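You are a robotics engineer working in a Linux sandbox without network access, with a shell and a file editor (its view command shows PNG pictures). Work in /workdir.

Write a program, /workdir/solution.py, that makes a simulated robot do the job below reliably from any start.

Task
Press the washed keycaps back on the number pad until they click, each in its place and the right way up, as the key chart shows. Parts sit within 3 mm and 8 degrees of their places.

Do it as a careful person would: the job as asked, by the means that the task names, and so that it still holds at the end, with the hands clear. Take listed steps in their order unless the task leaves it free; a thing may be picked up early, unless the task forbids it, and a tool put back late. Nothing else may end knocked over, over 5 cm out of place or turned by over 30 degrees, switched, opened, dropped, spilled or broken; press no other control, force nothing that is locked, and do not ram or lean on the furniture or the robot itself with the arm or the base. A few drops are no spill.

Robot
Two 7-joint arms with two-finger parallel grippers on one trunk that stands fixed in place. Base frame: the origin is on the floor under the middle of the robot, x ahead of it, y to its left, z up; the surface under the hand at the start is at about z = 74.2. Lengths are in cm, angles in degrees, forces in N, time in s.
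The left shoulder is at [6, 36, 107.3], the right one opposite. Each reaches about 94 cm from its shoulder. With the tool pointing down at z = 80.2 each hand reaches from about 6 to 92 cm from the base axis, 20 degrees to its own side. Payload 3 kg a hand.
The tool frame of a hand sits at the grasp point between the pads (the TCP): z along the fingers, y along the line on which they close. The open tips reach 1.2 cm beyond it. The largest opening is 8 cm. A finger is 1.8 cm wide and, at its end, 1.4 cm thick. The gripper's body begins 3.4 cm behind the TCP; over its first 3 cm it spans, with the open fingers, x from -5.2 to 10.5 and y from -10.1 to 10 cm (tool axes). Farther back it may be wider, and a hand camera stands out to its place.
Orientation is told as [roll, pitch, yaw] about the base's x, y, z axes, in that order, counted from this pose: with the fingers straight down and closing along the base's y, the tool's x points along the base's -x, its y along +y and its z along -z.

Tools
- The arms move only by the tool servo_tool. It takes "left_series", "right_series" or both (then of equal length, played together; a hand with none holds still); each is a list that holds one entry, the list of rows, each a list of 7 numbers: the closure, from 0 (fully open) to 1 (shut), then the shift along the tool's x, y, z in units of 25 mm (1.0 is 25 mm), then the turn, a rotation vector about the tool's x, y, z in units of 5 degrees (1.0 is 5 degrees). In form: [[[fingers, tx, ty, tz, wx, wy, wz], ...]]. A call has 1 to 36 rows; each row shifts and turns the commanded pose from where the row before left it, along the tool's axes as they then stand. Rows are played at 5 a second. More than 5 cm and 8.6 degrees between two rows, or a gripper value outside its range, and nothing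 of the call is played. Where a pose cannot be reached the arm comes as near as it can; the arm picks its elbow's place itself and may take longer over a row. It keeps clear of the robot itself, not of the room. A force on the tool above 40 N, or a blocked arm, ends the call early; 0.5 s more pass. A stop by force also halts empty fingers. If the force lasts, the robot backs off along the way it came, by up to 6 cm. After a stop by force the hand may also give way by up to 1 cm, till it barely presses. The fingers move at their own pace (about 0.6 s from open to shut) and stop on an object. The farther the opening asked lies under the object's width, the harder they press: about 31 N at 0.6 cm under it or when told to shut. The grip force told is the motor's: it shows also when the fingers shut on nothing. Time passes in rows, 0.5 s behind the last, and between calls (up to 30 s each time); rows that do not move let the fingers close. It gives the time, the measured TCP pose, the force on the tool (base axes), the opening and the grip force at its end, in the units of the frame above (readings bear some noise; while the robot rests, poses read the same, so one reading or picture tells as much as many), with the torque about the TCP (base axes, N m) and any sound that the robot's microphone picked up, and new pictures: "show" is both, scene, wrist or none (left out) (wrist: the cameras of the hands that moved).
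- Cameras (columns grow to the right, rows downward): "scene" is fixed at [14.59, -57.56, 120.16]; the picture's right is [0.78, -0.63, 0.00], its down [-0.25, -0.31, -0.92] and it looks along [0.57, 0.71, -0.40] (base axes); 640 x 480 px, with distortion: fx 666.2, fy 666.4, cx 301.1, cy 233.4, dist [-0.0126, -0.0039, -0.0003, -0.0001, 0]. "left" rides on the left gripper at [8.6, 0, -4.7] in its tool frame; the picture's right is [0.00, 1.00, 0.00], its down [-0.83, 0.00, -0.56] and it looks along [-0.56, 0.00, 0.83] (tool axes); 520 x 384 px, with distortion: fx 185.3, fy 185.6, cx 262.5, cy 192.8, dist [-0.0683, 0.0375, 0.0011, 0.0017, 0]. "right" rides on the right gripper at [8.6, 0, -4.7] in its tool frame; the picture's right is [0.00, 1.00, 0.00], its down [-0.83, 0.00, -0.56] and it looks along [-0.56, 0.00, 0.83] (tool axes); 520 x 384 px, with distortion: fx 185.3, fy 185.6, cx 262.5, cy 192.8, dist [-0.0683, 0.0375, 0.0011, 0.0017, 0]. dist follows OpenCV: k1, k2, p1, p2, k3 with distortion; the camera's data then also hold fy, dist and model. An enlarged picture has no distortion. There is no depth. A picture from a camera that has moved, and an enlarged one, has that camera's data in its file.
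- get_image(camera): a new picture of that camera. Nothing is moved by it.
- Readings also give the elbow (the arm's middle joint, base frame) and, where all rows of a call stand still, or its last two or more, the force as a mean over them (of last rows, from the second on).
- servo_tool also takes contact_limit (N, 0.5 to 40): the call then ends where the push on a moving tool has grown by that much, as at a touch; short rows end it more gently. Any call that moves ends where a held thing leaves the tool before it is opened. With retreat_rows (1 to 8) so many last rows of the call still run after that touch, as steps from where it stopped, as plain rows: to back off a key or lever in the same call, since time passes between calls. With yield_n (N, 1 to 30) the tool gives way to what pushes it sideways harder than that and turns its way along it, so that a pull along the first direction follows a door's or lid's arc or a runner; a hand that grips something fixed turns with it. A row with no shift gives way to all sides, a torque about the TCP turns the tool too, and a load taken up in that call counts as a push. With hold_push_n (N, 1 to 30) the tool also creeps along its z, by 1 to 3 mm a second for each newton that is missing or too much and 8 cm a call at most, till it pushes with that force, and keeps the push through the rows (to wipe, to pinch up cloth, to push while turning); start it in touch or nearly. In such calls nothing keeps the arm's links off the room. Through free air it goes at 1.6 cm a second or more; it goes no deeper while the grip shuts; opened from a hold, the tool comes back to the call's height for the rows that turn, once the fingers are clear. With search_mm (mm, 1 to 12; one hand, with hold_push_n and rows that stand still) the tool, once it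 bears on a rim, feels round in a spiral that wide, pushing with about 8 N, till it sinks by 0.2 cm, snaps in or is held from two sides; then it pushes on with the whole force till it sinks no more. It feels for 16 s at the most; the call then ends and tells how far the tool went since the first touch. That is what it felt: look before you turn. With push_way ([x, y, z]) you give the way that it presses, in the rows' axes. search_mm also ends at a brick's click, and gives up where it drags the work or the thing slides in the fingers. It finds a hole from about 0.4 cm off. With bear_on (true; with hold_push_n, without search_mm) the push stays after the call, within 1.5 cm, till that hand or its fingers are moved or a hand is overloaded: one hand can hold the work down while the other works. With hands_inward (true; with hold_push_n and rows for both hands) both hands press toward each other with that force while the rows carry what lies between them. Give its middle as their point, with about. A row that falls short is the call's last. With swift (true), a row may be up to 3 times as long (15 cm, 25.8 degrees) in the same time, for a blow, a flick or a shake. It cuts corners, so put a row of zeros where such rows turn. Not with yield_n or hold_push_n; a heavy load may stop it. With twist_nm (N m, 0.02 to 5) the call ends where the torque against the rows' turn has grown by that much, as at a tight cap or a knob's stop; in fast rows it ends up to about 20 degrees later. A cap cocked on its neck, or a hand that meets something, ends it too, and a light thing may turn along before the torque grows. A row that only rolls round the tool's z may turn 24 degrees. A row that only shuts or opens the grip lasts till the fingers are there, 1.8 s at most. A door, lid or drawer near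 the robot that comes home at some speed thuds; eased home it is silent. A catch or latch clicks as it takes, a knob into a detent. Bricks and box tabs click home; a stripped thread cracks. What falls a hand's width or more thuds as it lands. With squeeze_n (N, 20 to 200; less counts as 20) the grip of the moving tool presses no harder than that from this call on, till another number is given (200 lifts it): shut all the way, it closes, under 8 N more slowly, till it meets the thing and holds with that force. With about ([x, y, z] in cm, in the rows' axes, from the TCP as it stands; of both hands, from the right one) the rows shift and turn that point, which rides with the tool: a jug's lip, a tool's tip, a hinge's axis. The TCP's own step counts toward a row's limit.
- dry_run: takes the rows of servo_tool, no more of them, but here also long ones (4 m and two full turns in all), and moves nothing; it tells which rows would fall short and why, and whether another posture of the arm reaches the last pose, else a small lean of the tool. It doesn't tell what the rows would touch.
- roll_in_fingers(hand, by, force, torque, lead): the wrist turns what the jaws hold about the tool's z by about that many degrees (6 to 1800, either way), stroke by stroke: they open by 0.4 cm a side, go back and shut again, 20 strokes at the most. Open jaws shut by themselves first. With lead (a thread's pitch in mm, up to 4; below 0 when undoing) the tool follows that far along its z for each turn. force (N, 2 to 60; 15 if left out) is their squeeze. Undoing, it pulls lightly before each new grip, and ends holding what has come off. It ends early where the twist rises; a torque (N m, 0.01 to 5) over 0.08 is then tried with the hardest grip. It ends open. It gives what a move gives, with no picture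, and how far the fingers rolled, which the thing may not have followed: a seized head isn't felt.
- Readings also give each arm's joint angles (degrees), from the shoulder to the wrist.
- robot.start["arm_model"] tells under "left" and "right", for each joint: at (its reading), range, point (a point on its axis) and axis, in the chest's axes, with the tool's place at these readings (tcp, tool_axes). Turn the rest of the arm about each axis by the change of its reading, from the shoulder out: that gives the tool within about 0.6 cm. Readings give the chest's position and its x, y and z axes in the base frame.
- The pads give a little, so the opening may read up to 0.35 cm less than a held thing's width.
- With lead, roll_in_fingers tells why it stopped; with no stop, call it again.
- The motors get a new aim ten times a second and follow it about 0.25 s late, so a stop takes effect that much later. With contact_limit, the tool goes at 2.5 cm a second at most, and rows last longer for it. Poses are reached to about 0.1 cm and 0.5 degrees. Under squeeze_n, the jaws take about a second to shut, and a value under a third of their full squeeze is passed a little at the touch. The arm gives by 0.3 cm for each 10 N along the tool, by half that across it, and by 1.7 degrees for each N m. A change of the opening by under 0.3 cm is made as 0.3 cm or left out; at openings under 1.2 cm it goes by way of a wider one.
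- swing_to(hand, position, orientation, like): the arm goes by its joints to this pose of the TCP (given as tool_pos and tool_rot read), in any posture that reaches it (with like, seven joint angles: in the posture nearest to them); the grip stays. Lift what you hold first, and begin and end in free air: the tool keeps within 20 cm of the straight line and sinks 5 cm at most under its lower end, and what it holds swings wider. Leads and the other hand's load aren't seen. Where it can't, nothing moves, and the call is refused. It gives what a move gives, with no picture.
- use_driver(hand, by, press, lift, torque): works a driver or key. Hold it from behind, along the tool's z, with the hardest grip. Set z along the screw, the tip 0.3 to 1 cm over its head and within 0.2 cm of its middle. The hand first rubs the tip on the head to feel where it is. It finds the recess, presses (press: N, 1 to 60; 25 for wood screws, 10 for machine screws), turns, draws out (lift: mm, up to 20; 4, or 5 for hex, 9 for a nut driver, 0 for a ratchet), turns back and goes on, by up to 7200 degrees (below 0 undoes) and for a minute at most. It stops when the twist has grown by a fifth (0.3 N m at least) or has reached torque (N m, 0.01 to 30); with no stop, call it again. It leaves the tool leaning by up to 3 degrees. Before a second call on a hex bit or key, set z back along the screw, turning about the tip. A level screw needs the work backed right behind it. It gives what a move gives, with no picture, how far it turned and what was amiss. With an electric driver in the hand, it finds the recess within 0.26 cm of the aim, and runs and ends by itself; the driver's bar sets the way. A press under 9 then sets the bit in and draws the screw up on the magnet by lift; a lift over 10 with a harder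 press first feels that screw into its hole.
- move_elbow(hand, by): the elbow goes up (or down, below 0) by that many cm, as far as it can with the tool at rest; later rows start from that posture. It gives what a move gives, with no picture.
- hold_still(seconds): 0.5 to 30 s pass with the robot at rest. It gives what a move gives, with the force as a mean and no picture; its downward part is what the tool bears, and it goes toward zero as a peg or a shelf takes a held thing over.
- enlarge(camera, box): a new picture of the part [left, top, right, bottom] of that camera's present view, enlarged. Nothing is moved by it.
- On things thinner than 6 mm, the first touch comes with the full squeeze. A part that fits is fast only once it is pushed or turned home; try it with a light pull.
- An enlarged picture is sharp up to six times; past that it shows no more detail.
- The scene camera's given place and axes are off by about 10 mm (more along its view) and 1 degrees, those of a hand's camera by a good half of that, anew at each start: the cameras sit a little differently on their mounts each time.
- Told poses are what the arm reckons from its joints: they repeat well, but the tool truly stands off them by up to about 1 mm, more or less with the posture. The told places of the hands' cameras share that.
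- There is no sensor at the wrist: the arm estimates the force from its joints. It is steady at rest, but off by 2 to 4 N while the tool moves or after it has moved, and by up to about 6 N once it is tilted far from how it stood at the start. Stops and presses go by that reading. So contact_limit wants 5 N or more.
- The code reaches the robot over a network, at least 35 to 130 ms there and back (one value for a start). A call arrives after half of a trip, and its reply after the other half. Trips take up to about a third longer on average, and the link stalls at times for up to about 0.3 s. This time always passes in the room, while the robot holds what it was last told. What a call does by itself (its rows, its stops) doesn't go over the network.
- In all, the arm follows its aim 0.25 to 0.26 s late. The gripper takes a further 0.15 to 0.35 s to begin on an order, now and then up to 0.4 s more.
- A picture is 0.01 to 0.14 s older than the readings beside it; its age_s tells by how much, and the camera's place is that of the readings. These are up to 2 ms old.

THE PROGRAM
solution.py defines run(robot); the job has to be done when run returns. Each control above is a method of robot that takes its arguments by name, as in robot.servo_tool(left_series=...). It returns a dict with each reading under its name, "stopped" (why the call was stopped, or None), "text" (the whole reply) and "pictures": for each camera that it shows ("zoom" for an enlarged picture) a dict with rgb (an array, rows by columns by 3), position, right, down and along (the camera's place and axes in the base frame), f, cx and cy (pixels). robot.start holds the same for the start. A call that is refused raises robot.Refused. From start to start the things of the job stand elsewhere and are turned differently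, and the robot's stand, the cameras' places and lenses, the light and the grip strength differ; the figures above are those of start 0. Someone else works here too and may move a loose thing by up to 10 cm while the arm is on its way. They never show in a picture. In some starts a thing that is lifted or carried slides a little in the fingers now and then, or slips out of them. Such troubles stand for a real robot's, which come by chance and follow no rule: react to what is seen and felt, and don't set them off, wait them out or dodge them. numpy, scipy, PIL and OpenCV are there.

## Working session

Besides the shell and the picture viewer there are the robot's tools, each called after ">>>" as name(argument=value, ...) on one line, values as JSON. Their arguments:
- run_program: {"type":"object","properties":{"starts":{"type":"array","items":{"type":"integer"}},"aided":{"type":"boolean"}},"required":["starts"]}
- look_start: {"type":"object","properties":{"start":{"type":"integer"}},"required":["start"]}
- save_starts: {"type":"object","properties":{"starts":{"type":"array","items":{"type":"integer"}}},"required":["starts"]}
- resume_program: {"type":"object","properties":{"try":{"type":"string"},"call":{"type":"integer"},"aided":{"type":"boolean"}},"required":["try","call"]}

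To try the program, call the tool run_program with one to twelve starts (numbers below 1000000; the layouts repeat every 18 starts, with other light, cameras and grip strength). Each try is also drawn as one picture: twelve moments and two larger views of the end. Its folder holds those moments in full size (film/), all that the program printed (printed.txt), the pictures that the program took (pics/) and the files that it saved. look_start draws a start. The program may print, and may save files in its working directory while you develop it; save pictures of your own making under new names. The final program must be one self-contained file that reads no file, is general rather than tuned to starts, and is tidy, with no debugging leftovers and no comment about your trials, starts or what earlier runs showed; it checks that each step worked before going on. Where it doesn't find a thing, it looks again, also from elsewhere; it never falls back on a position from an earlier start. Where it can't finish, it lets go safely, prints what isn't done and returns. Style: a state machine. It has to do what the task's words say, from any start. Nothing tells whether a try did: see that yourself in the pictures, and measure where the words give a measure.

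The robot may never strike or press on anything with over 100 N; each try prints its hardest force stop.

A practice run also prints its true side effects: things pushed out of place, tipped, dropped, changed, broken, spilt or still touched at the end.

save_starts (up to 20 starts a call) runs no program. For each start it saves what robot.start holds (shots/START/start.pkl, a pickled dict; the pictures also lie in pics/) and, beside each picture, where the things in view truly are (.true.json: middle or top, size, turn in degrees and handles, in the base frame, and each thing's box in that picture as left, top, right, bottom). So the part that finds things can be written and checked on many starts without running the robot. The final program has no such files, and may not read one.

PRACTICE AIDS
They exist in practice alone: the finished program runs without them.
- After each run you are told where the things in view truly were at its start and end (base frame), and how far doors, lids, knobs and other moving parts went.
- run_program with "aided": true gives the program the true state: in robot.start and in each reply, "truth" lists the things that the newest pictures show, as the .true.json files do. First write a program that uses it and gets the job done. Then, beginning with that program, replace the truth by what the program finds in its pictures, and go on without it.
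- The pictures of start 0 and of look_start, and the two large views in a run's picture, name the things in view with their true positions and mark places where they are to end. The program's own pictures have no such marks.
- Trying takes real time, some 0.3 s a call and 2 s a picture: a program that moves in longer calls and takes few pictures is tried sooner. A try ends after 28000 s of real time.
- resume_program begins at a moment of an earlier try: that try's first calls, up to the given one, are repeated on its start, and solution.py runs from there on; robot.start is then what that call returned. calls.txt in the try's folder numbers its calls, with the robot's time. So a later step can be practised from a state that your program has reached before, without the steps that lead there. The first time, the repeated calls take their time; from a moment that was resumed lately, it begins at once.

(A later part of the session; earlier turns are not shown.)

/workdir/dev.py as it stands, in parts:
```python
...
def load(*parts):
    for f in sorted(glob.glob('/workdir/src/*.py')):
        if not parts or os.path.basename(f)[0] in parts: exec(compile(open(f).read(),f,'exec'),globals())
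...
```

```bash
cd /workdir && ls && ls runs src && cat src/a_head.py src/b_geometry.py src/c_view.py
```

```text
base.py
cal1.py
dev.py
g2.pkl
geo1.py
geo2.py
geo3.py
mont.py
mounts0.pkl
pics
runs
shots
show.sh
solution.py
src
start0
tab.py
truth.pkl
v
x0.npy
runs:
002_start1
003_start0
004_start0
005_start0
006_start0
007_start0
008_start0
009_start0

src:
a_head.py
b_geometry.py
c_view.py
"""Press the loose keycaps back onto the number pad.

Lengths are in cm, angles in degrees. The axes of the pad and of a cap: x toward
the top of the legend, y to its left, z up. The pad's origin is the middle of its
key grid, level with the red sliders; a cap's origin is the middle of its rim.
A hand pose is (x, y, z, roll, pitch, yaw), with the yaw unwrapped.
"""
import base64
import itertools
import zlib
from collections import namedtuple

import cv2
import numpy as np
from scipy import ndimage
from scipy.spatial.transform import Rotation

# The key chart: row and column of the middle of each key.
CHART = {
    "numlock": (0, 0), "slash": (0, 1), "star": (0, 2), "minus": (0, 3),
    "seven": (1, 0), "eight": (1, 1), "nine": (1, 2), "plus": (1.5, 3),
    "four": (2, 0), "five": (2, 1), "six": (2, 2),
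    "one": (3, 0), "two": (3, 1), "three": (3, 2), "enter": (3.5, 3),
    "zero": (4, 0.5), "point": (4, 2),
}
FITTED = "numlock"
KEYS = [key for key in CHART if key != FITTED]
PITCH = 1.905
SLOT = {key: np.array([(2 - row) * PITCH, (1.5 - column) * PITCH, 0.0])
        for key, (row, column) in CHART.items()}

# Shapes of the parts.
CAP_HEIGHT = 1.2
CAP_HALF = {key: np.array([0.9, 0.9]) for key in CHART}
CAP_HALF.update(plus=np.array([1.852, 0.9]), enter=np.array([1.852, 0.9]),
                zero=np.array([0.9, 1.852]))
CAP_RINGS = ((0.0, 0.0, 0.12), (0.6, 0.1, 0.12), (CAP_HEIGHT, 0.25, 0.12))  # height, inset, corner
SLIDER_HALF = 0.364
STEM_HALF, STEM_HEIGHT = 0.21, 0.38
PAD_BOX = ((-5.65, 6.85), (-4.75, 4.75), (-2.0, CAP_HEIGHT))
SLIDER_HEIGHT = 2.02  # over the mat
TABLE = 74.2  # about; measured anew at the pad


# ---------------------------------------------------------------- geometry

FINGERS_DOWN = np.diag([-1.0, 1.0, -1.0])


def frame(position=(0, 0, 0), rotation=np.eye(3)):
    matrix = np.eye(4)
    matrix[:3, :3], matrix[:3, 3] = rotation, position
    return matrix


def euler(roll, pitch, yaw):
    return Rotation.from_euler("xyz", [roll, pitch, yaw], degrees=True).as_matrix()


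def level(position, yaw):
    return frame(position, euler(0, 0, yaw))


def nudge(change):
    """The frame for a shift and a rotation vector."""
    return frame(change[:3], Rotation.from_rotvec(change[3:], degrees=True).as_matrix())


def difference(first, second):
    """The nudge that takes the first frame to the second, in the axes of the first."""
    step = inverse(first) @ second
    return np.r_[step[:3, 3], Rotation.from_matrix(step[:3, :3]).as_rotvec(degrees=True)]


def inverse(matrix):
    return frame(-matrix[:3, 3] @ matrix[:3, :3], matrix[:3, :3].T)


def apply(matrix, points):
    return np.asarray(points, float) @ matrix[:3, :3].T + matrix[:3, 3]


def tool_frame(pose):
    return frame(pose[:3], euler(*pose[3:]) @ FINGERS_DOWN)


def tool_pose(matrix, near_yaw):
    angles = Rotation.from_matrix(matrix[:3, :3] @ FINGERS_DOWN).as_euler("xyz", degrees=True)
    return np.r_[matrix[:3, 3], angles[:2], near_yaw + wrap(angles[2] - near_yaw)]


def wrap(angle):
    return (angle + 180.0) % 360.0 - 180.0


def heading(vector):
    return np.degrees(np.arctan2(vector[1], vector[0]))


def direction(angle):
    return np.array([np.cos(np.radians(angle)), np.sin(np.radians(angle)), 0.0])


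def tilt_of(matrix):
    return np.degrees(np.arccos(np.clip(matrix[2, 2], -1, 1)))


def apart(first, second):
    """Distance seen from above."""
    return float(np.hypot(first[0] - second[0], first[1] - second[1]))


def corners(box):
    return np.array(list(itertools.product(*box)), float)


def cap_vertices(key):
    points = []
    for height, inset, radius in CAP_RINGS:
        for quarter in range(4):
            middle = np.sign(direction(45 + 90 * quarter)[:2]) * (CAP_HALF[key] - inset - radius)
            for angle in (0, 30, 60, 90):
                points.append([*(middle + radius * direction(90 * quarter + angle)[:2]), height])
    return np.array(points)


CAP_SHAPE = {key: cap_vertices(key) for key in CHART}


# ---------------------------------------------------------------- pictures and fitting

def camera_frame(picture):
    axes = np.stack([picture["right"], picture["down"], picture["along"]], axis=1)
    return frame(picture["position"], Rotation.from_matrix(axes).as_matrix())


class View:
    """An undistorted picture; mount leads from the camera's told frame to its true one."""

    def __init__(self, picture, mount):
        self.rgb = picture["rgb"].astype(np.float32)
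        self.told = camera_frame(picture)
        self.pose = self.told @ mount
        self.focal = float(picture["f"])
        self.centre = np.array([picture["cx"], picture["cy"]], float)
        self.size = np.array(self.rgb.shape[1::-1])
        smooth = cv2.GaussianBlur(self.rgb, (0, 0), 0.8)
        self.red = smooth[..., 0] - smooth[..., 1:].max(axis=2)
        self.tone = 16.0 * np.sqrt(smooth + 4.0)
        self.hidden = np.zeros(self.rgb.shape[:2], np.uint8)

    def seen(self, thing):
        """A frame of the base, in the camera's axes."""
        return inverse(self.pose) @ thing

    def pixels(self, seen, points):
        local = apply(seen, points)
        return local[..., :2] / np.maximum(local[..., 2:], 0.1) * self.focal + self.centre

    def project(self, points):
        return self.pixels(inverse(self.pose), points)

    def scale(self, seen):
        """Pixels for each cm at a thing."""
        return self.focal / max(seen[2, 3], 1.0)

    def on_plane(self, pixels, height):
        rays = np.c_[(pixels - self.centre) / self.focal, np.ones(len(pixels))] @ self.pose[:3, :3].T
        origin = self.pose[:3, 3]
        return origin + rays * ((height - origin[2]) / rays[:, 2:])

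    def hide(self, points, margin=3):
        """Rule out the pixels behind a convex body."""
        hull = cv2.convexHull(np.clip(self.project(points), -5000, 5000).astype(np.int32))
        cv2.fillConvexPoly(self.hidden, hull, 1)
        cv2.polylines(self.hidden, [hull], True, 1, 2 * margin)

    def shows(self, pixels, margin=2):
        inside = ((pixels >= margin) & (pixels < self.size - 1 - margin)).all(axis=-1)
        index = np.clip(np.round(pixels), 0, self.size - 1).astype(int)
        return inside & (self.hidden[index[..., 1], index[..., 0]] == 0)


def sample(image, pixels):
    return cv2.remap(image, pixels.astype(np.float32), None, cv2.INTER_LINEAR,
                     borderMode=cv2.BORDER_REPLICATE)


class Edges:
    """Edges found along the normals of a model's outline; called, it gives the misfits."""

    NOISE = 0.8  # pixels
    SPACING = 0.5

    def __init__(self, view, seen, points, normals, image, reach, least, falling):
        self.view = view
        pixels = view.pixels(seen, points)
        shown = view.shows(pixels)
        points, pixels, normals = points[shown], pixels[shown], normals[shown]
        self.expected = len(points)
        self.points, self.normals, self.found = points, normals, pixels
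        if not self.expected:
            return
        span = int(np.ceil(max(reach * view.scale(seen), 1.5) / self.SPACING)) + 3
        steps = np.arange(-span, span + 1) * self.SPACING
        line = pixels[:, None] + normals[:, None] * steps[:, None]
        along = np.c_[-normals[:, 1], normals[:, 0]][:, None]
        profile = sum(sample(image, line + side * along) for side in (-1.5, 0, 1.5)) / 3
        slope = profile[:, :-4] - profile[:, 4:]
        slope = slope if falling else np.linalg.norm(slope, axis=2)
        peak = slope[:, 1:-1].argmax(axis=1) + 1
        before, best, after = (slope[np.arange(len(peak)), peak + k] for k in (-1, 0, 1))
        fine = 0.5 * (before - after) / np.minimum(before - 2 * best + after, -1e-6)
        good = (best > least) & (best >= before) & (best >= after)
        found = pixels + normals * (steps[peak + 2] + fine * self.SPACING)[:, None]
        self.points, self.normals, self.found = points[good], normals[good], found[good]

    def __call__(self, seen):
        return ((self.view.pixels(seen, self.points) - self.found) * self.normals).sum(axis=1) / self.NOISE

    def matched(self, seen, within=2.0):
        return int((np.abs(self(seen)) < within).sum())


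def solve(misfits, start, spread, rounds=3):
    """Robust Gauss-Newton; each parameter has a prior of this spread around zero."""
    values, spread = np.array(start, float), np.asarray(spread, float)
    free = np.flatnonzero(spread > 0)
    for _ in range(rounds):
        misfit = misfits(values)
        slopes = np.stack([(misfits(values + 1e-2 * np.eye(len(values))[k]) - misfit) / 1e-2
                           for k in free], axis=1)
        weighted = slopes / (1.0 + misfit ** 2)[:, None]
        normal = weighted.T @ slopes + np.diag(spread[free] ** -2.0)
        values[free] -= np.linalg.solve(normal, weighted.T @ misfit + values[free] / spread[free] ** 2)
    return values


def refine(guess, spread, views, features, reaches):
    """Fit a thing's frame; features(view, seen, reach) gives its misfit terms in a view."""
    change = np.zeros(6)
    for reach in reaches:
        terms = [(view.seen(guess), term) for view in views
                 for term in features(view, view.seen(guess @ nudge(change)), reach)]

        def misfits(values):
            step = nudge(values)
            return np.concatenate([term(seen @ step) for seen, term in terms])

        change = solve(misfits, change, spread)
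    return guess @ nudge(change)


# ---------------------------------------------------------------- the pad

def slider_edges(view, seen, reach, keys=KEYS):
    """The outlines of the red sliders, where their stems don't stand before them."""
    sides = np.array([direction(angle) for angle in (0, 90, 180, 270)]).repeat(6, axis=0)
    tangents = np.c_[-sides[:, 1], sides[:, 0], sides[:, 2]]
    outline = SLIDER_HALF * (sides + tangents * np.tile([-0.75, -0.5, -0.2, 0.2, 0.5, 0.75], 4)[:, None])
    slots = np.array([SLOT[key] for key in keys]).repeat(len(outline), axis=0)
    outline, sides, tangents = (np.tile(each, (len(keys), 1)) for each in (outline, sides, tangents))
    rays = inverse(seen)[:3, 3] - slots - outline
    passing = outline[:, None] + (rays / rays[:, 2:])[:, None] * np.linspace(0, STEM_HEIGHT, 6)[:, None]
    clear = np.linalg.norm(passing[..., :2], axis=2).min(axis=1) > STEM_HALF + 0.07
    points, sides, tangents = (slots + outline)[clear], sides[clear], tangents[clear]
    pixels = view.pixels(seen, points)
    along = view.pixels(seen, points + 0.01 * tangents) - pixels
    normals = np.c_[along[:, 1], -along[:, 0]] / np.linalg.norm(along, axis=1)[:, None]
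    normals *= np.sign(((view.pixels(seen, points + 0.01 * sides) - pixels) * normals).sum(axis=1))[:, None]
    return Edges(view, seen, points, normals, view.red, reach, 6.0, falling=True)


def red_spots(view):
    """The middles of the red spots in a picture, in pixels."""
    smooth = cv2.GaussianBlur(view.rgb, (0, 0), 1.0)
    red, green, blue = smooth.transpose(2, 0, 1)
    mask = (view.red > 12) & (red > 1.35 * np.maximum(green, blue)) & (green - blue < 0.2 * (red - blue))
    mask = cv2.morphologyEx((mask & (view.hidden == 0)).astype(np.uint8), cv2.MORPH_CLOSE, np.ones((3, 3)))
    _, _, stats, middles = cv2.connectedComponentsWithStats(mask)
    areas = stats[1:, cv2.CC_STAT_AREA]
    large = areas > 0.25 * np.median(areas[areas >= 6]) if (areas >= 6).any() else areas >= 6
    return middles[1:][large]


def match_grid(view, height, yaws):
    """Lay the key grid over the red spots: (sliders met, the pad's frame as this view has it)."""
    spots = red_spots(view)
    if len(spots) < 3:
        return 0, None
    grid = np.array([SLOT[key][:2] for key in KEYS])
    best = (np.inf,)
    for level_z in height + np.arange(-1.5, 1.6, 0.5):
        found = view.on_plane(spots, level_z + 0.1)[:, :2]
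        anchors = found[np.argsort(np.linalg.norm(found - np.median(found, axis=0), axis=1))[:3]]
        for yaw in yaws:
            turned = grid @ euler(0, 0, yaw)[:2, :2].T
            shifts = (anchors[:, None] - turned).reshape(-1, 2)
            gaps = np.linalg.norm((shifts[:, None] + turned)[:, :, None] - found, axis=3)
            cost = np.minimum(gaps.min(axis=2), 0.6).sum(axis=1)
            if cost.min() < best[0]:
                best = (cost.min(), gaps[cost.argmin()], level([*shifts[cost.argmin()], level_z], yaw))
    _, gaps, guess = best
    met = gaps.min(axis=1) < 0.6
    points = np.c_[grid[met], np.full(met.sum(), 0.1)]
    targets = spots[gaps.argmin(axis=1)[met]]
    seen = view.seen(guess)
    change = solve(lambda values: (view.pixels(seen @ nudge(values), points) - targets).ravel() / 3,
                   np.zeros(6), [1, 1, 1, 1, 1, 5], rounds=6)
    return int(met.sum()), guess @ nudge(change)


def fit_mount(views, sights):
    """From the pad as each view has it: the camera's mount, the pad's frame, the share of edges met."""
    def unpack(values):
        return nudge(values[:6]), first @ nudge(np.r_[values[6:9], 0, 0, values[9]])

    def seen_in(values):
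        mount, pad = unpack(values)
        return [inverse(view.told @ mount) @ pad for view in views]

    first = level(sights[0][:3, 3], heading(sights[0][:, 0]))
    spread = [0.8, 0.8, 0.8, 1, 1, 1, 3, 3, 3, 5]
    grid = np.array([SLOT[key] for key in KEYS])
    targets = [view.project(apply(sight, grid)) for view, sight in zip(views, sights)]
    values = np.zeros(10)
    for noise in (60, 10, 2):
        values = solve(lambda v: np.concatenate([(view.pixels(seen, grid) - target).ravel() / noise
                                                 for view, seen, target in zip(views, seen_in(v), targets)]),
                       values, spread, rounds=4)
    for reach in (0.15, 0.08, 0.06):
        terms = [slider_edges(view, seen, reach) for view, seen in zip(views, seen_in(values))]
        values = solve(lambda v: np.concatenate([term(seen) for term, seen in zip(terms, seen_in(v))]),
                       values, spread)
    met = sum(term.matched(seen) for term, seen in zip(terms, seen_in(values)))
    return *unpack(values), met / max(sum(term.expected for term in terms), 1)


# ---------------------------------------------------------------- the caps

def outline_edges(view, seen, reach, vertices):
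    """The outline of a convex body."""
    pixels = view.pixels(seen, vertices)
    hull = cv2.convexHull(pixels.astype(np.float32), returnPoints=False)[:, 0]
    points, normals = [], []
    for first, second in zip(hull, np.roll(hull, -1)):
        along = pixels[second] - pixels[first]
        length = np.linalg.norm(along)
        count = int(length / view.scale(seen) / 0.08)
        for share in (np.arange(count) + 0.5) / max(count, 1):
            points.append(vertices[first] + share * (vertices[second] - vertices[first]))
            normals.append([along[1] / length, -along[0] / length])
    return Edges(view, seen, np.reshape(points, (-1, 3)), np.reshape(normals, (-1, 2)),
                 view.tone, reach, 4.0, falling=False)
```

```bash
cd /workdir && cat base.py dev.py cal1.py show.sh mont.py; ls runs/009_start0 | head -150 | tr '\n' ' '
```

```text
import numpy as np, cv2, pickle
from scipy.spatial.transform import Rotation as Rot
R0=np.diag([-1.,1.,-1.])
def rot(rpy): return Rot.from_euler('xyz',rpy,degrees=True).as_matrix()@R0
def rpy(R): return Rot.from_matrix(R@R0).as_euler('xyz',degrees=True)
class X:
    def __init__(s,robot):
        s.r=robot; s.last=robot.start; s.g={'left':0.,'right':0.}; s.n=0; s.log=[]
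    def pose(s,h): return np.array(s.last[h+'_tool_pos'],float),rot(s.last[h+'_tool_rot'])
    def rows(s,h,way,g=None,step=4.,turn=8.,frm=None):
        p,R=frm or s.pose(h); out=[]
        g=s.g[h] if g is None else g
        for p1,R1 in way:
            p1=np.array(p1,float)
            w=Rot.from_matrix(R.T@R1).as_rotvec(degrees=True)
            n=max(1,int(np.ceil(max(np.linalg.norm(p1-p)/step,np.linalg.norm(w)/turn))))
            d=(p1-p)/n; dR=Rot.from_rotvec(w/n,degrees=True).as_matrix()
            for i in range(n):
                out.append([g,*(R.T@d/2.5),*(w/n/5)]); R=R@dR
            p=p1
        return [[float(v) for v in r] for r in out]
    def go(s,h,p,o,g=None,step=4.,turn=8.,hold=0,frm=None,**k):
        rows=s.rows(h,[(p,rot(o))],g,step,turn,frm)
        if g is not None: s.g[h]=g
        rows+=[[s.g[h],0,0,0,0,0,0]]*hold
        for i in range(0,len(rows),36):
            s.last=s.r.servo_tool(**{h+'_series':[rows[i:i+36]]},**k)
        s.say(h,f'go {np.round(p,2)} {np.round(o,1)}')
        return s.last
    def say(s,h,t=''):
        L=s.last
        print(t,'->',L['clock'],L[h+'_tool_pos'],L[h+'_tool_rot'],'F',L[h+'_ft_force'],'open',L[h+'_opening'],L[h+'_gripper_force'],'stop',L['stopped'])
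    def keep(s,name,pic,h=None):
        d=dict(pic); d['read']={k:v for k,v in s.last.items() if k not in('pictures',)}; d['hand']=h
        pickle.dump(d,open(f'{name}.pkl','wb'))
        cv2.imwrite(f'{name}.png',pic['rgb'][...,::-1])
        return pic
    def img(s,cam,name):
        r=s.r.get_image(camera=cam); return s.keep(name,r['pictures'][cam],cam)
    def zoom(s,cam,box,name):
        r=s.r.enlarge(camera=cam,box=[int(b) for b in box]); 
        p=r['pictures']['zoom']; print(name,box,{k:(v if k!='rgb' else v.shape) for k,v in p.items()})
        return s.keep(name,p,cam)
def proj(pic,P):
    d=np.asarray(P,float)-pic['position']; z=d@pic['along']
    return np.stack([pic['cx']+pic['f']*(d@pic['right'])/z,pic['cy']+pic['f']*(d@pic['down'])/z],-1)
def boxfor(pic,P,m=4):
    u=proj(pic,P); lo=u.min(0)-m; hi=u.max(0)+m
    return [max(0,lo[0]),max(0,lo[1]),min(519,hi[0]),min(383,hi[1])]
def campose(x,h):
    p,R=x.pose(h)
    return dict(position=p+R@[8.6,0,-4.7],right=R@[0,1,0],down=R@[-.826,0,-.563],along=R@[-.563,0,.826],f=185.3,cx=262.5,cy=192.8)
def cube(c,sx,sy,sz): return np.array(c)+np.array([[a*sx,b*sy,d*sz] for a in(-1,1) for b in (-1,1) for d in (-1,1)])
KEYS={'slash':(0,1),'star':(0,2),'minus':(0,3),'seven':(1,0),'eight':(1,1),'nine':(1,2),'plus':(1.5,3),'four':(2,0),'five':(2,1),'six':(2,2),'one':(3,0),'two':(3,1),'three':(3,2),'enter':(3.5,3),'zero':(4,.5),'point':(4,2)}
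def slot0(k): r,c=KEYS[k]; return np.array([67.9+(2-r)*1.905,2.974+(1.5-c)*1.905,76.22])
class Y(X):
    def __init__(s,robot):
        super().__init__(robot); s.cmd={h:s.pose(h) for h in('left','right')}; s.T={}; s.upd(robot.start)
    def upd(s,r):
        for t in r.get('truth') or []: s.T[t['name'].split()[0]]=t
    def mv(s,h,p,o,g=None,step=4.,turn=8.,hold=0,quiet=False,**k):
        rows=s.rows(h,[(p,rot(o))],g,step,turn,s.cmd[h])
        if g is not None: s.g[h]=g
        rows+=[[s.g[h],0,0,0,0,0,0]]*hold
        for i in range(0,len(rows),36):
            s.last=s.r.servo_tool(**{h+'_series':[rows[i:i+36]]},**k); s.upd(s.last)
        s.cmd[h]=(np.array(p,float),rot(o))
        if s.last['stopped']: s.cmd[h]=s.pose(h)
        if not quiet: s.say(h,f'mv {np.round(p,2)} {np.round(o,1)}')
        ex=[l for l in s.last['text'].split('\n') if not l.startswith(('left','right','chest','clock'))]
        if ex: print('    TEXT',ex)
        return s.last
    def zoom(s,cam,box,name,key=None):
        r=s.r.enlarge(camera=cam,box=[int(b) for b in box]); s.upd(r)
        p=dict(r['pictures']['zoom']); p['truth']=r.get('truth')
        if key: print('    ',name,[(t['centre'],t['yaw'],t['tilt'],t['foot_top_z']) for t in r.get('truth',[]) if t['name'].startswith(key)])
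        return s.keep(name,p,cam)
    def hand(s,h,name,key=None): return s.zoom(h,[262-66,290-58,262+66,290+42],name,key)
    def side(s,P,name,key=None):
        u=proj(s.r.start['pictures']['scene'],P); return s.zoom('scene',[u[0]-53,u[1]-40,u[0]+53,u[1]+40],name,key)
def pick(x,h,key,kq,zt=75.7):
    t=x.T[key]; psi=(t['yaw']-90+kq+180)%360-180; c=np.array(t['centre'])
    x.mv(h,[c[0],c[1],82],[0,0,psi],g=.62,quiet=True)
    x.mv(h,[c[0],c[1],zt],[0,0,psi],step=1.5,hold=1,quiet=True)
    x.mv(h,[c[0],c[1],zt],[0,0,psi],g=1,hold=2); p=x.pose(h)[0]; off=c-p
    x.mv(h,[c[0],c[1],81],[0,0,psi],step=1.5,quiet=True)
    return p[2]-74.2
import glob,pickle,os,sys
def load(*parts):
    for f in sorted(glob.glob('/workdir/src/*.py')):
        if not parts or os.path.basename(f)[0] in parts: exec(compile(open(f).read(),f,'exec'),globals())
from mont import mont
def pk(f): return pickle.load(open(f,'rb'))
import dev,time; dev.load('a','b','c'); from dev import *
np.set_printoptions(suppress=True,linewidth=200,precision=3)
out={}
for h,fs in (('left',sorted(glob.glob('runs/009_start0/pad_left*.pkl'))),('right',sorted(glob.glob('runs/009_start0/pad_right*.pkl'))),('left4',sorted(glob.glob('runs/004_start0/p??.pkl')))):
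    t=time.time()
    V=[View(pk(f),np.eye(4)) for f in fs]
    S=[match_grid(v,76.2,np.arange(-30,31,3)) for v in V]; print([s[0] for s in S],time.time()-t)
    m,pad,q=fit_mount(V,[s[1] for s in S]); print(h,difference(np.eye(4),m),pad[:3,3],heading(pad[:,0]),q,time.time()-t); out[h]=m,pad
    for f in fs:
        v=View(pk(f),m); p=refine(pad,[.1,.1,.1,.2,.2,.3],[v],lambda v,s,r:[slider_edges(v,s,r)],[.1,.06])
        print('   ',difference(pad,p))
pickle.dump(out,open('mounts0.pkl','wb'))
R=$(ls -d runs/* | tail -1); cut -c1-200 $R/printed.txt | sed 's/^mv \[[^]]* \([0-9.]*\) *\][^>]*>/\1/; s/stop None//'
import sys,cv2,numpy as np
def mont(ims,cols,out=None,labels=None):
    h=max(i.shape[0] for i in ims); w=max(i.shape[1] for i in ims)
    rows=(len(ims)+cols-1)//cols
    M=np.zeros((rows*h,cols*w,3),np.uint8)
    for k,i in enumerate(ims):
        if i.ndim==2: i=cv2.cvtColor(i,cv2.COLOR_GRAY2BGR)
        y,x=k//cols*h,k%cols*w
        M[y:y+i.shape[0],x:x+i.shape[1]]=i
        if labels: cv2.putText(M,str(labels[k]),(x+2,y+11),0,0.4,(0,255,255),1)
    if out: cv2.imwrite(out,M)
    return M
if __name__=='__main__':
    mont([cv2.imread(f) for f in sys.argv[3:]],int(sys.argv[2]),sys.argv[1],[f.split('/')[-1] for f in sys.argv[3:]])
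calls.txt cap_eight_0.pkl cap_eight_0.png cap_eight_1.pkl cap_eight_1.png cap_eight_2.pkl cap_eight_2.png cap_eight_3.pkl cap_eight_3.png cap_eight_4.pkl cap_eight_4.png cap_eight_5.pkl cap_eight_5.png cap_enter_0.pkl cap_enter_0.png cap_enter_1.pkl cap_enter_1.png cap_enter_2.pkl cap_enter_2.png cap_enter_3.pkl cap_enter_3.png cap_enter_4.pkl cap_enter_4.png cap_enter_5.pkl cap_enter_5.png cap_five_0.pkl cap_five_0.png cap_five_1.pkl cap_five_1.png cap_five_2.pkl cap_five_2.png cap_four_0.pkl cap_four_0.png cap_four_1.pkl cap_four_1.png cap_four_2.pkl cap_four_2.png cap_four_3.pkl cap_four_3.png cap_four_4.pkl cap_four_4.png cap_four_5.pkl cap_four_5.png cap_minus_0.pkl cap_minus_0.png cap_minus_1.pkl cap_minus_1.png cap_minus_2.pkl cap_minus_2.png cap_minus_3.pkl cap_minus_3.png cap_minus_4.pkl cap_minus_4.png cap_minus_5.pkl cap_minus_5.png cap_nine_0.pkl cap_nine_0.png cap_nine_1.pkl cap_nine_1.png cap_nine_2.pkl cap_nine_2.png cap_nine_3.pkl cap_nine_3.png cap_nine_4.pkl cap_nine_4.png cap_nine_5.pkl cap_nine_5.png cap_one_0.pkl cap_one_0.png cap_one_1.pkl cap_one_1.png cap_one_2.pkl cap_one_2.png cap_one_3.pkl cap_one_3.png cap_one_4.pkl cap_one_4.png cap_one_5.pkl cap_one_5.png cap_plus_0.pkl cap_plus_0.png cap_plus_1.pkl cap_plus_1.png cap_plus_2.pkl cap_plus_2.png cap_plus_3.pkl cap_plus_3.png cap_plus_4.pkl cap_plus_4.png cap_plus_5.pkl cap_plus_5.png cap_point_0.pkl cap_point_0.png cap_point_1.pkl cap_point_1.png cap_point_2.pkl cap_point_2.png cap_point_3.pkl cap_point_3.png cap_point_4.pkl cap_point_4.png cap_point_5.pkl cap_point_5.png cap_seven_0.pkl cap_seven_0.png cap_seven_1.pkl cap_seven_1.png cap_seven_2.pkl cap_seven_2.png cap_seven_3.pkl cap_seven_3.png cap_seven_4.pkl cap_seven_4.png cap_seven_5.pkl cap_seven_5.png cap_six_0.pkl cap_six_0.png cap_six_1.pkl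 cap_six_1.png cap_six_2.pkl cap_six_2.png cap_six_3.pkl cap_six_3.png cap_six_4.pkl cap_six_4.png cap_six_5.pkl cap_six_5.png cap_slash_0.pkl cap_slash_0.png cap_slash_1.pkl cap_slash_1.png cap_slash_2.pkl cap_slash_2.png cap_slash_3.pkl cap_slash_3.png cap_slash_4.pkl cap_slash_4.png cap_slash_5.pkl cap_slash_5.png cap_star_0.pkl cap_star_0.png cap_star_1.pkl cap_star_1.png cap_star_2.pkl cap_star_2.png cap_star_3.pkl cap_star_3.png cap_star_4.pkl cap_star_4.png cap_star_5.pkl 
```

View /workdir/start0/pics/000_scene.png

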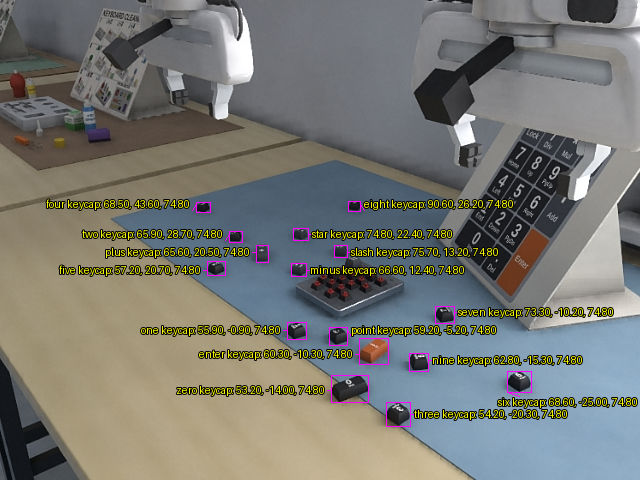

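```bash
cd /workdir && python3 mont.py v/a.png 3 runs/009_start0/cap_{seven,enter,star}_{0,1,3}.png && python3 - <<'E'
import pickle,numpy as np
d=pickle.load(open('runs/009_start0/cap_seven_0.pkl','rb'))
print({k:(v if k not in('rgb','read') else None) for k,v in d.items()})
T=pickle.load(open('truth.pkl','rb'))
print(T[0].keys()); print(T[0]['seven'])
s=pickle.load(open('shots/0/start.pkl','rb'))
print(s.keys()); print(s['arm_model'])
E
```

```text
{'position': array([ 66.64, -10.11,  84.58]), 'right': array([ 0.0616,  0.998 , -0.0102]), 'down': array([ 0.8161, -0.0444,  0.5763]), 'along': array([ 0.5747, -0.0438, -0.8171]), 'f': 921.4, 'cx': 245.0, 'cy': 214.2, 'age_s': 0.033, 'rgb': None, 'truth': [{'name': 'slash keycap', 'centre': [75.7, 13.2, 74.8], 'size': [1.8, 1.8, 1.2], 'yaw': 42.0, 'tilt': 0, 'foot_top_z': [74.2, 75.4]}, {'name': 'star keycap', 'centre': [74.8, 22.4, 74.8], 'size': [1.8, 1.8, 1.2], 'yaw': 14.0, 'tilt': 0, 'foot_top_z': [74.2, 75.4]}, {'name': 'minus keycap', 'centre': [66.6, 12.4, 74.8], 'size': [1.8, 1.8, 1.2], 'yaw': -158.0, 'tilt': 0, 'foot_top_z': [74.2, 75.4]}, {'name': 'seven keycap', 'centre': [73.3, -10.2, 74.8], 'size': [1.8, 1.8, 1.2], 'yaw': -113.0, 'tilt': 0, 'foot_top_z': [74.2, 75.4]}, {'name': 'eight keycap', 'centre': [90.6, 26.2, 74.8], 'size': [1.8, 1.8, 1.2], 'yaw': 119.0, 'tilt': 0, 'foot_top_z': [74.2, 75.4]}, {'name': 'nine keycap', 'centre': [62.8, -15.3, 74.8], 'size': [1.8, 1.8, 1.2], 'yaw': 60.0, 'tilt': 0, 'foot_top_z': [74.2, 75.4]}, {'name': 'plus keycap', 'centre': [65.6, 20.5, 74.8], 'size': [1.8, 3.7, 1.2], 'yaw': -34.0, 'tilt': 0, 'foot_top_z': [74.2, 75.4]}, {'name': 'four keycap', 'centre': [68.5, 43.6, 74.8], 'size': [1.8, 1.8, 1.2], 'yaw': 116.0, 'tilt': 0, 'foot_top_z': [74.2, 75.4]}, {'name': 'five keycap',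 'centre': [57.2, 20.7, 74.8], 'size': [1.8, 1.8, 1.2], 'yaw': -82.0, 'tilt': 0, 'foot_top_z': [74.2, 75.4]}, {'name': 'six keycap', 'centre': [68.6, -25.0, 74.8], 'size': [1.8, 1.8, 1.2], 'yaw': 173.0, 'tilt': 0, 'foot_top_z': [74.2, 75.4]}, {'name': 'one keycap', 'centre': [55.9, -0.9, 74.8], 'size': [1.8, 1.8, 1.2], 'yaw': 83.0, 'tilt': 0, 'foot_top_z': [74.2, 75.4]}, {'name': 'two keycap', 'centre': [65.9, 28.7, 74.8], 'size': [1.8, 1.8, 1.2], 'yaw': 137.0, 'tilt': 0, 'foot_top_z': [74.2, 75.4]}, {'name': 'three keycap', 'centre': [54.2, -20.3, 74.8], 'size': [1.8, 1.8, 1.2], 'yaw': 1.0, 'tilt': 0, 'foot_top_z': [74.2, 75.4]}, {'name': 'enter keycap', 'centre': [60.3, -10.3, 74.8], 'size': [1.8, 3.7, 1.2], 'yaw': -79.0, 'tilt': 0, 'foot_top_z': [74.2, 75.4]}, {'name': 'zero keycap', 'centre': [53.2, -14.0, 74.8], 'size': [3.7, 1.8, 1.2], 'yaw': 166.0, 'tilt': 5, 'foot_top_z': [74.0, 75.6]}, {'name': 'point keycap', 'centre': [59.2, -5.2, 74.8], 'size': [1.8, 1.8, 1.2], 'yaw': 82.0, 'tilt': 0, 'foot_top_z': [74.2, 75.4]}], 'read': None, 'hand': 'right'}
dict_keys(['slash', 'star', 'minus', 'seven', 'eight', 'nine', 'plus', 'four', 'five', 'six', 'one', 'two', 'three', 'enter', 'zero', 'point'])
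{'name': 'seven keycap', 'centre': [73.3, -10.2, 74.8], 'size': [1.8, 1.8, 1.2], 'yaw': -113.0, 'tilt': 0, 'foot_top_z': [74.2, 75.4], 'box': [343, 202, 354, 211]}
dict_keys(['stopped', 'text', 'clock', 'left_tool_pos', 'left_tool_rot', 'left_ft_force', 'left_ft_torque', 'left_opening', 'left_gripper_force', 'left_joint angles', 'left_elbow', 'right_tool_pos', 'right_tool_rot', 'right_ft_force', 'right_ft_torque', 'right_opening', 'right_gripper_force', 'right_joint angles', 'right_elbow', 'chest position', 'chest axes', 'pictures', 'arm_model'])
{'left': {'at': [20.55, -2.31, 5.58, 129.1, 0.3, 53.22, 25.93], 'range': [[-164.0, 164.0], [-99.0, 99.0], [-164.0, 164.0], [6.0, 174.0], [-164.0, 164.0], [-33.0, 179.0], [-209.0, 119.0]], 'point': [[6.0, 36.0, 0.0], [6.0, 36.0, 0.0], [4.81, 36.45, 31.57], [12.21, 32.81, 31.91], [44.28, 17.15, 15.51], [44.28, 17.15, 15.51], [52.19, 13.3, 4.8]], 'axis': [[0.0, 0.0, -1.0], [0.351, 0.9364, 0.0], [0.0377, -0.0141, -0.9992], [0.4404, 0.8978, 0.0039], [-0.7199, 0.3505, 0.5991], [0.4377, 0.8991, -0.0002], [0.0005, 0.0, 1.0]], 'slides': [False, False, False, False, False, False, False], 'tcp': [52.18, 13.3, -5.2], 'tool_axes': [[-1.0, 0.0004, 0.0005], [0.0004, 1.0, 0.0], [-0.0005, 0.0, -1.0]]}, 'right': {'at': [3.79, -6.42, 3.1, 130.89, 0.43, 55.47, 6.62], 'range': [[-164.0, 164.0], [-99.0, 99.0], [-164.0, 164.0], [6.0, 174.0], [-164.0, 164.0], [-33.0, 179.0], [-209.0, 119.0]], 'point': [[6.0, -36.0, 0.0], [6.0, -36.0, 0.0], [2.48, -36.23, 31.4], [10.62, -35.25, 32.32], [46.69, -30.99, 17.38], [46.69, -30.99, 17.38], [55.44, -29.98, 6.69]], 'axis': [[0.0, 0.0, 1.0], [-0.066, 0.9978, 0.0], [-0.1115, -0.0074, 0.9937], [-0.1196, 0.9928, -0.006], [0.8188, 0.0952, -0.5661], [-0.1153, 0.9933, 0.0002], [0.0008, 0.0003, -1.0]], 'slides': [False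, False, False, False, False, False, False], 'tcp': [55.45, -29.97, -3.31], 'tool_axes': [[-1.0, 0.0, -0.0008], [0.0, 1.0, 0.0003], [0.0008, 0.0003, -1.0]]}}
```

View /workdir/v/a.png

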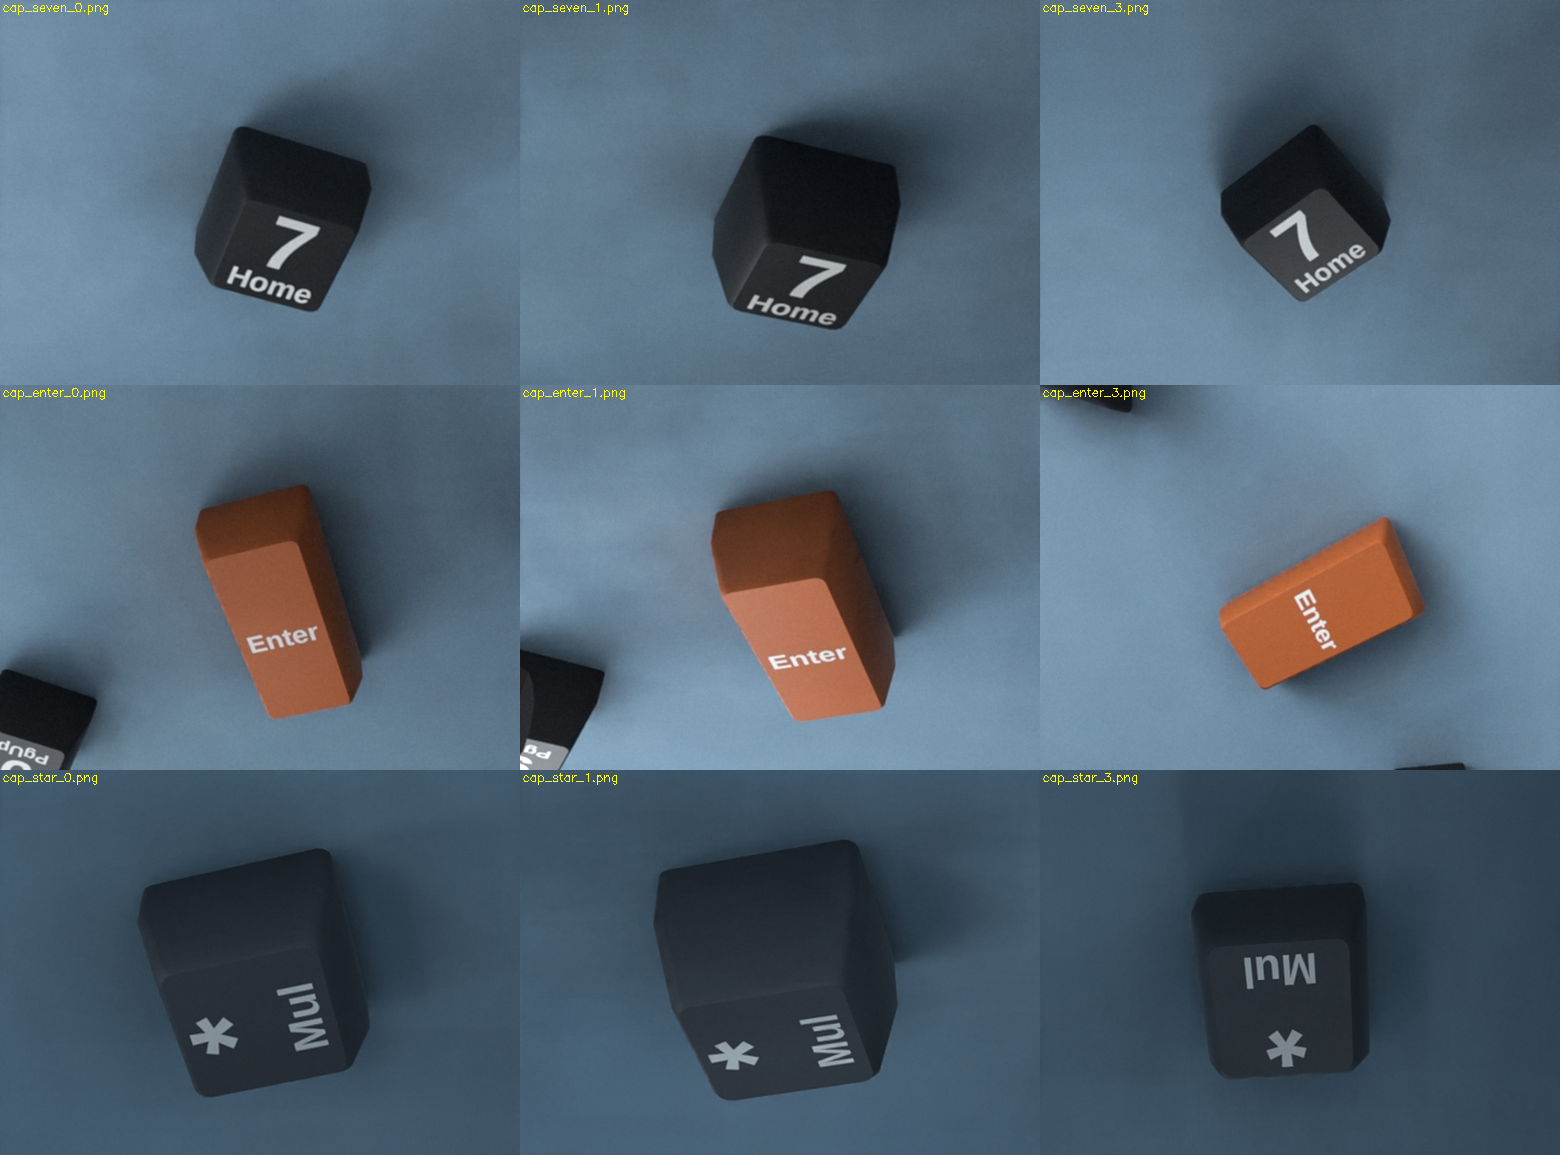

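```bash
cd /workdir && ls runs/009_start0 | grep -v cap_ | tr '\n' ' '; python3 mont.py v/a.png 3 runs/009_start0/chartR?.png start0/pics/000_left.png shots/{4,10,13}/pics/000_right.png shots/{4,10,13}/pics/000_left.png; ls shots/4/pics
```

```text
calls.txt chartR0.pkl chartR0.png chartR1.pkl chartR1.png film film.png pad_left_0.pkl pad_left_0.png pad_left_1.pkl pad_left_1.png pad_left_2.pkl pad_left_2.png pad_left_3.pkl pad_left_3.png pad_left_4.pkl pad_left_4.png pad_left_5.pkl pad_left_5.png pad_left_6.pkl pad_left_6.png pad_left_7.pkl pad_left_7.png pad_left_8.pkl pad_left_8.png pad_right_0.pkl pad_right_0.png pad_right_1.pkl pad_right_1.png pad_right_2.pkl pad_right_2.png pad_right_3.pkl pad_right_3.png pad_right_4.pkl pad_right_4.png pad_right_5.pkl pad_right_5.png pad_right_6.pkl pad_right_6.png pad_right_7.pkl pad_right_7.png pad_right_8.pkl pad_right_8.png pics printed.txt solution.py 000_left.json
000_left.png
000_left.true.json
000_right.json
000_right.png
000_right.true.json
000_scene.json
000_scene.png
000_scene.true.json
```

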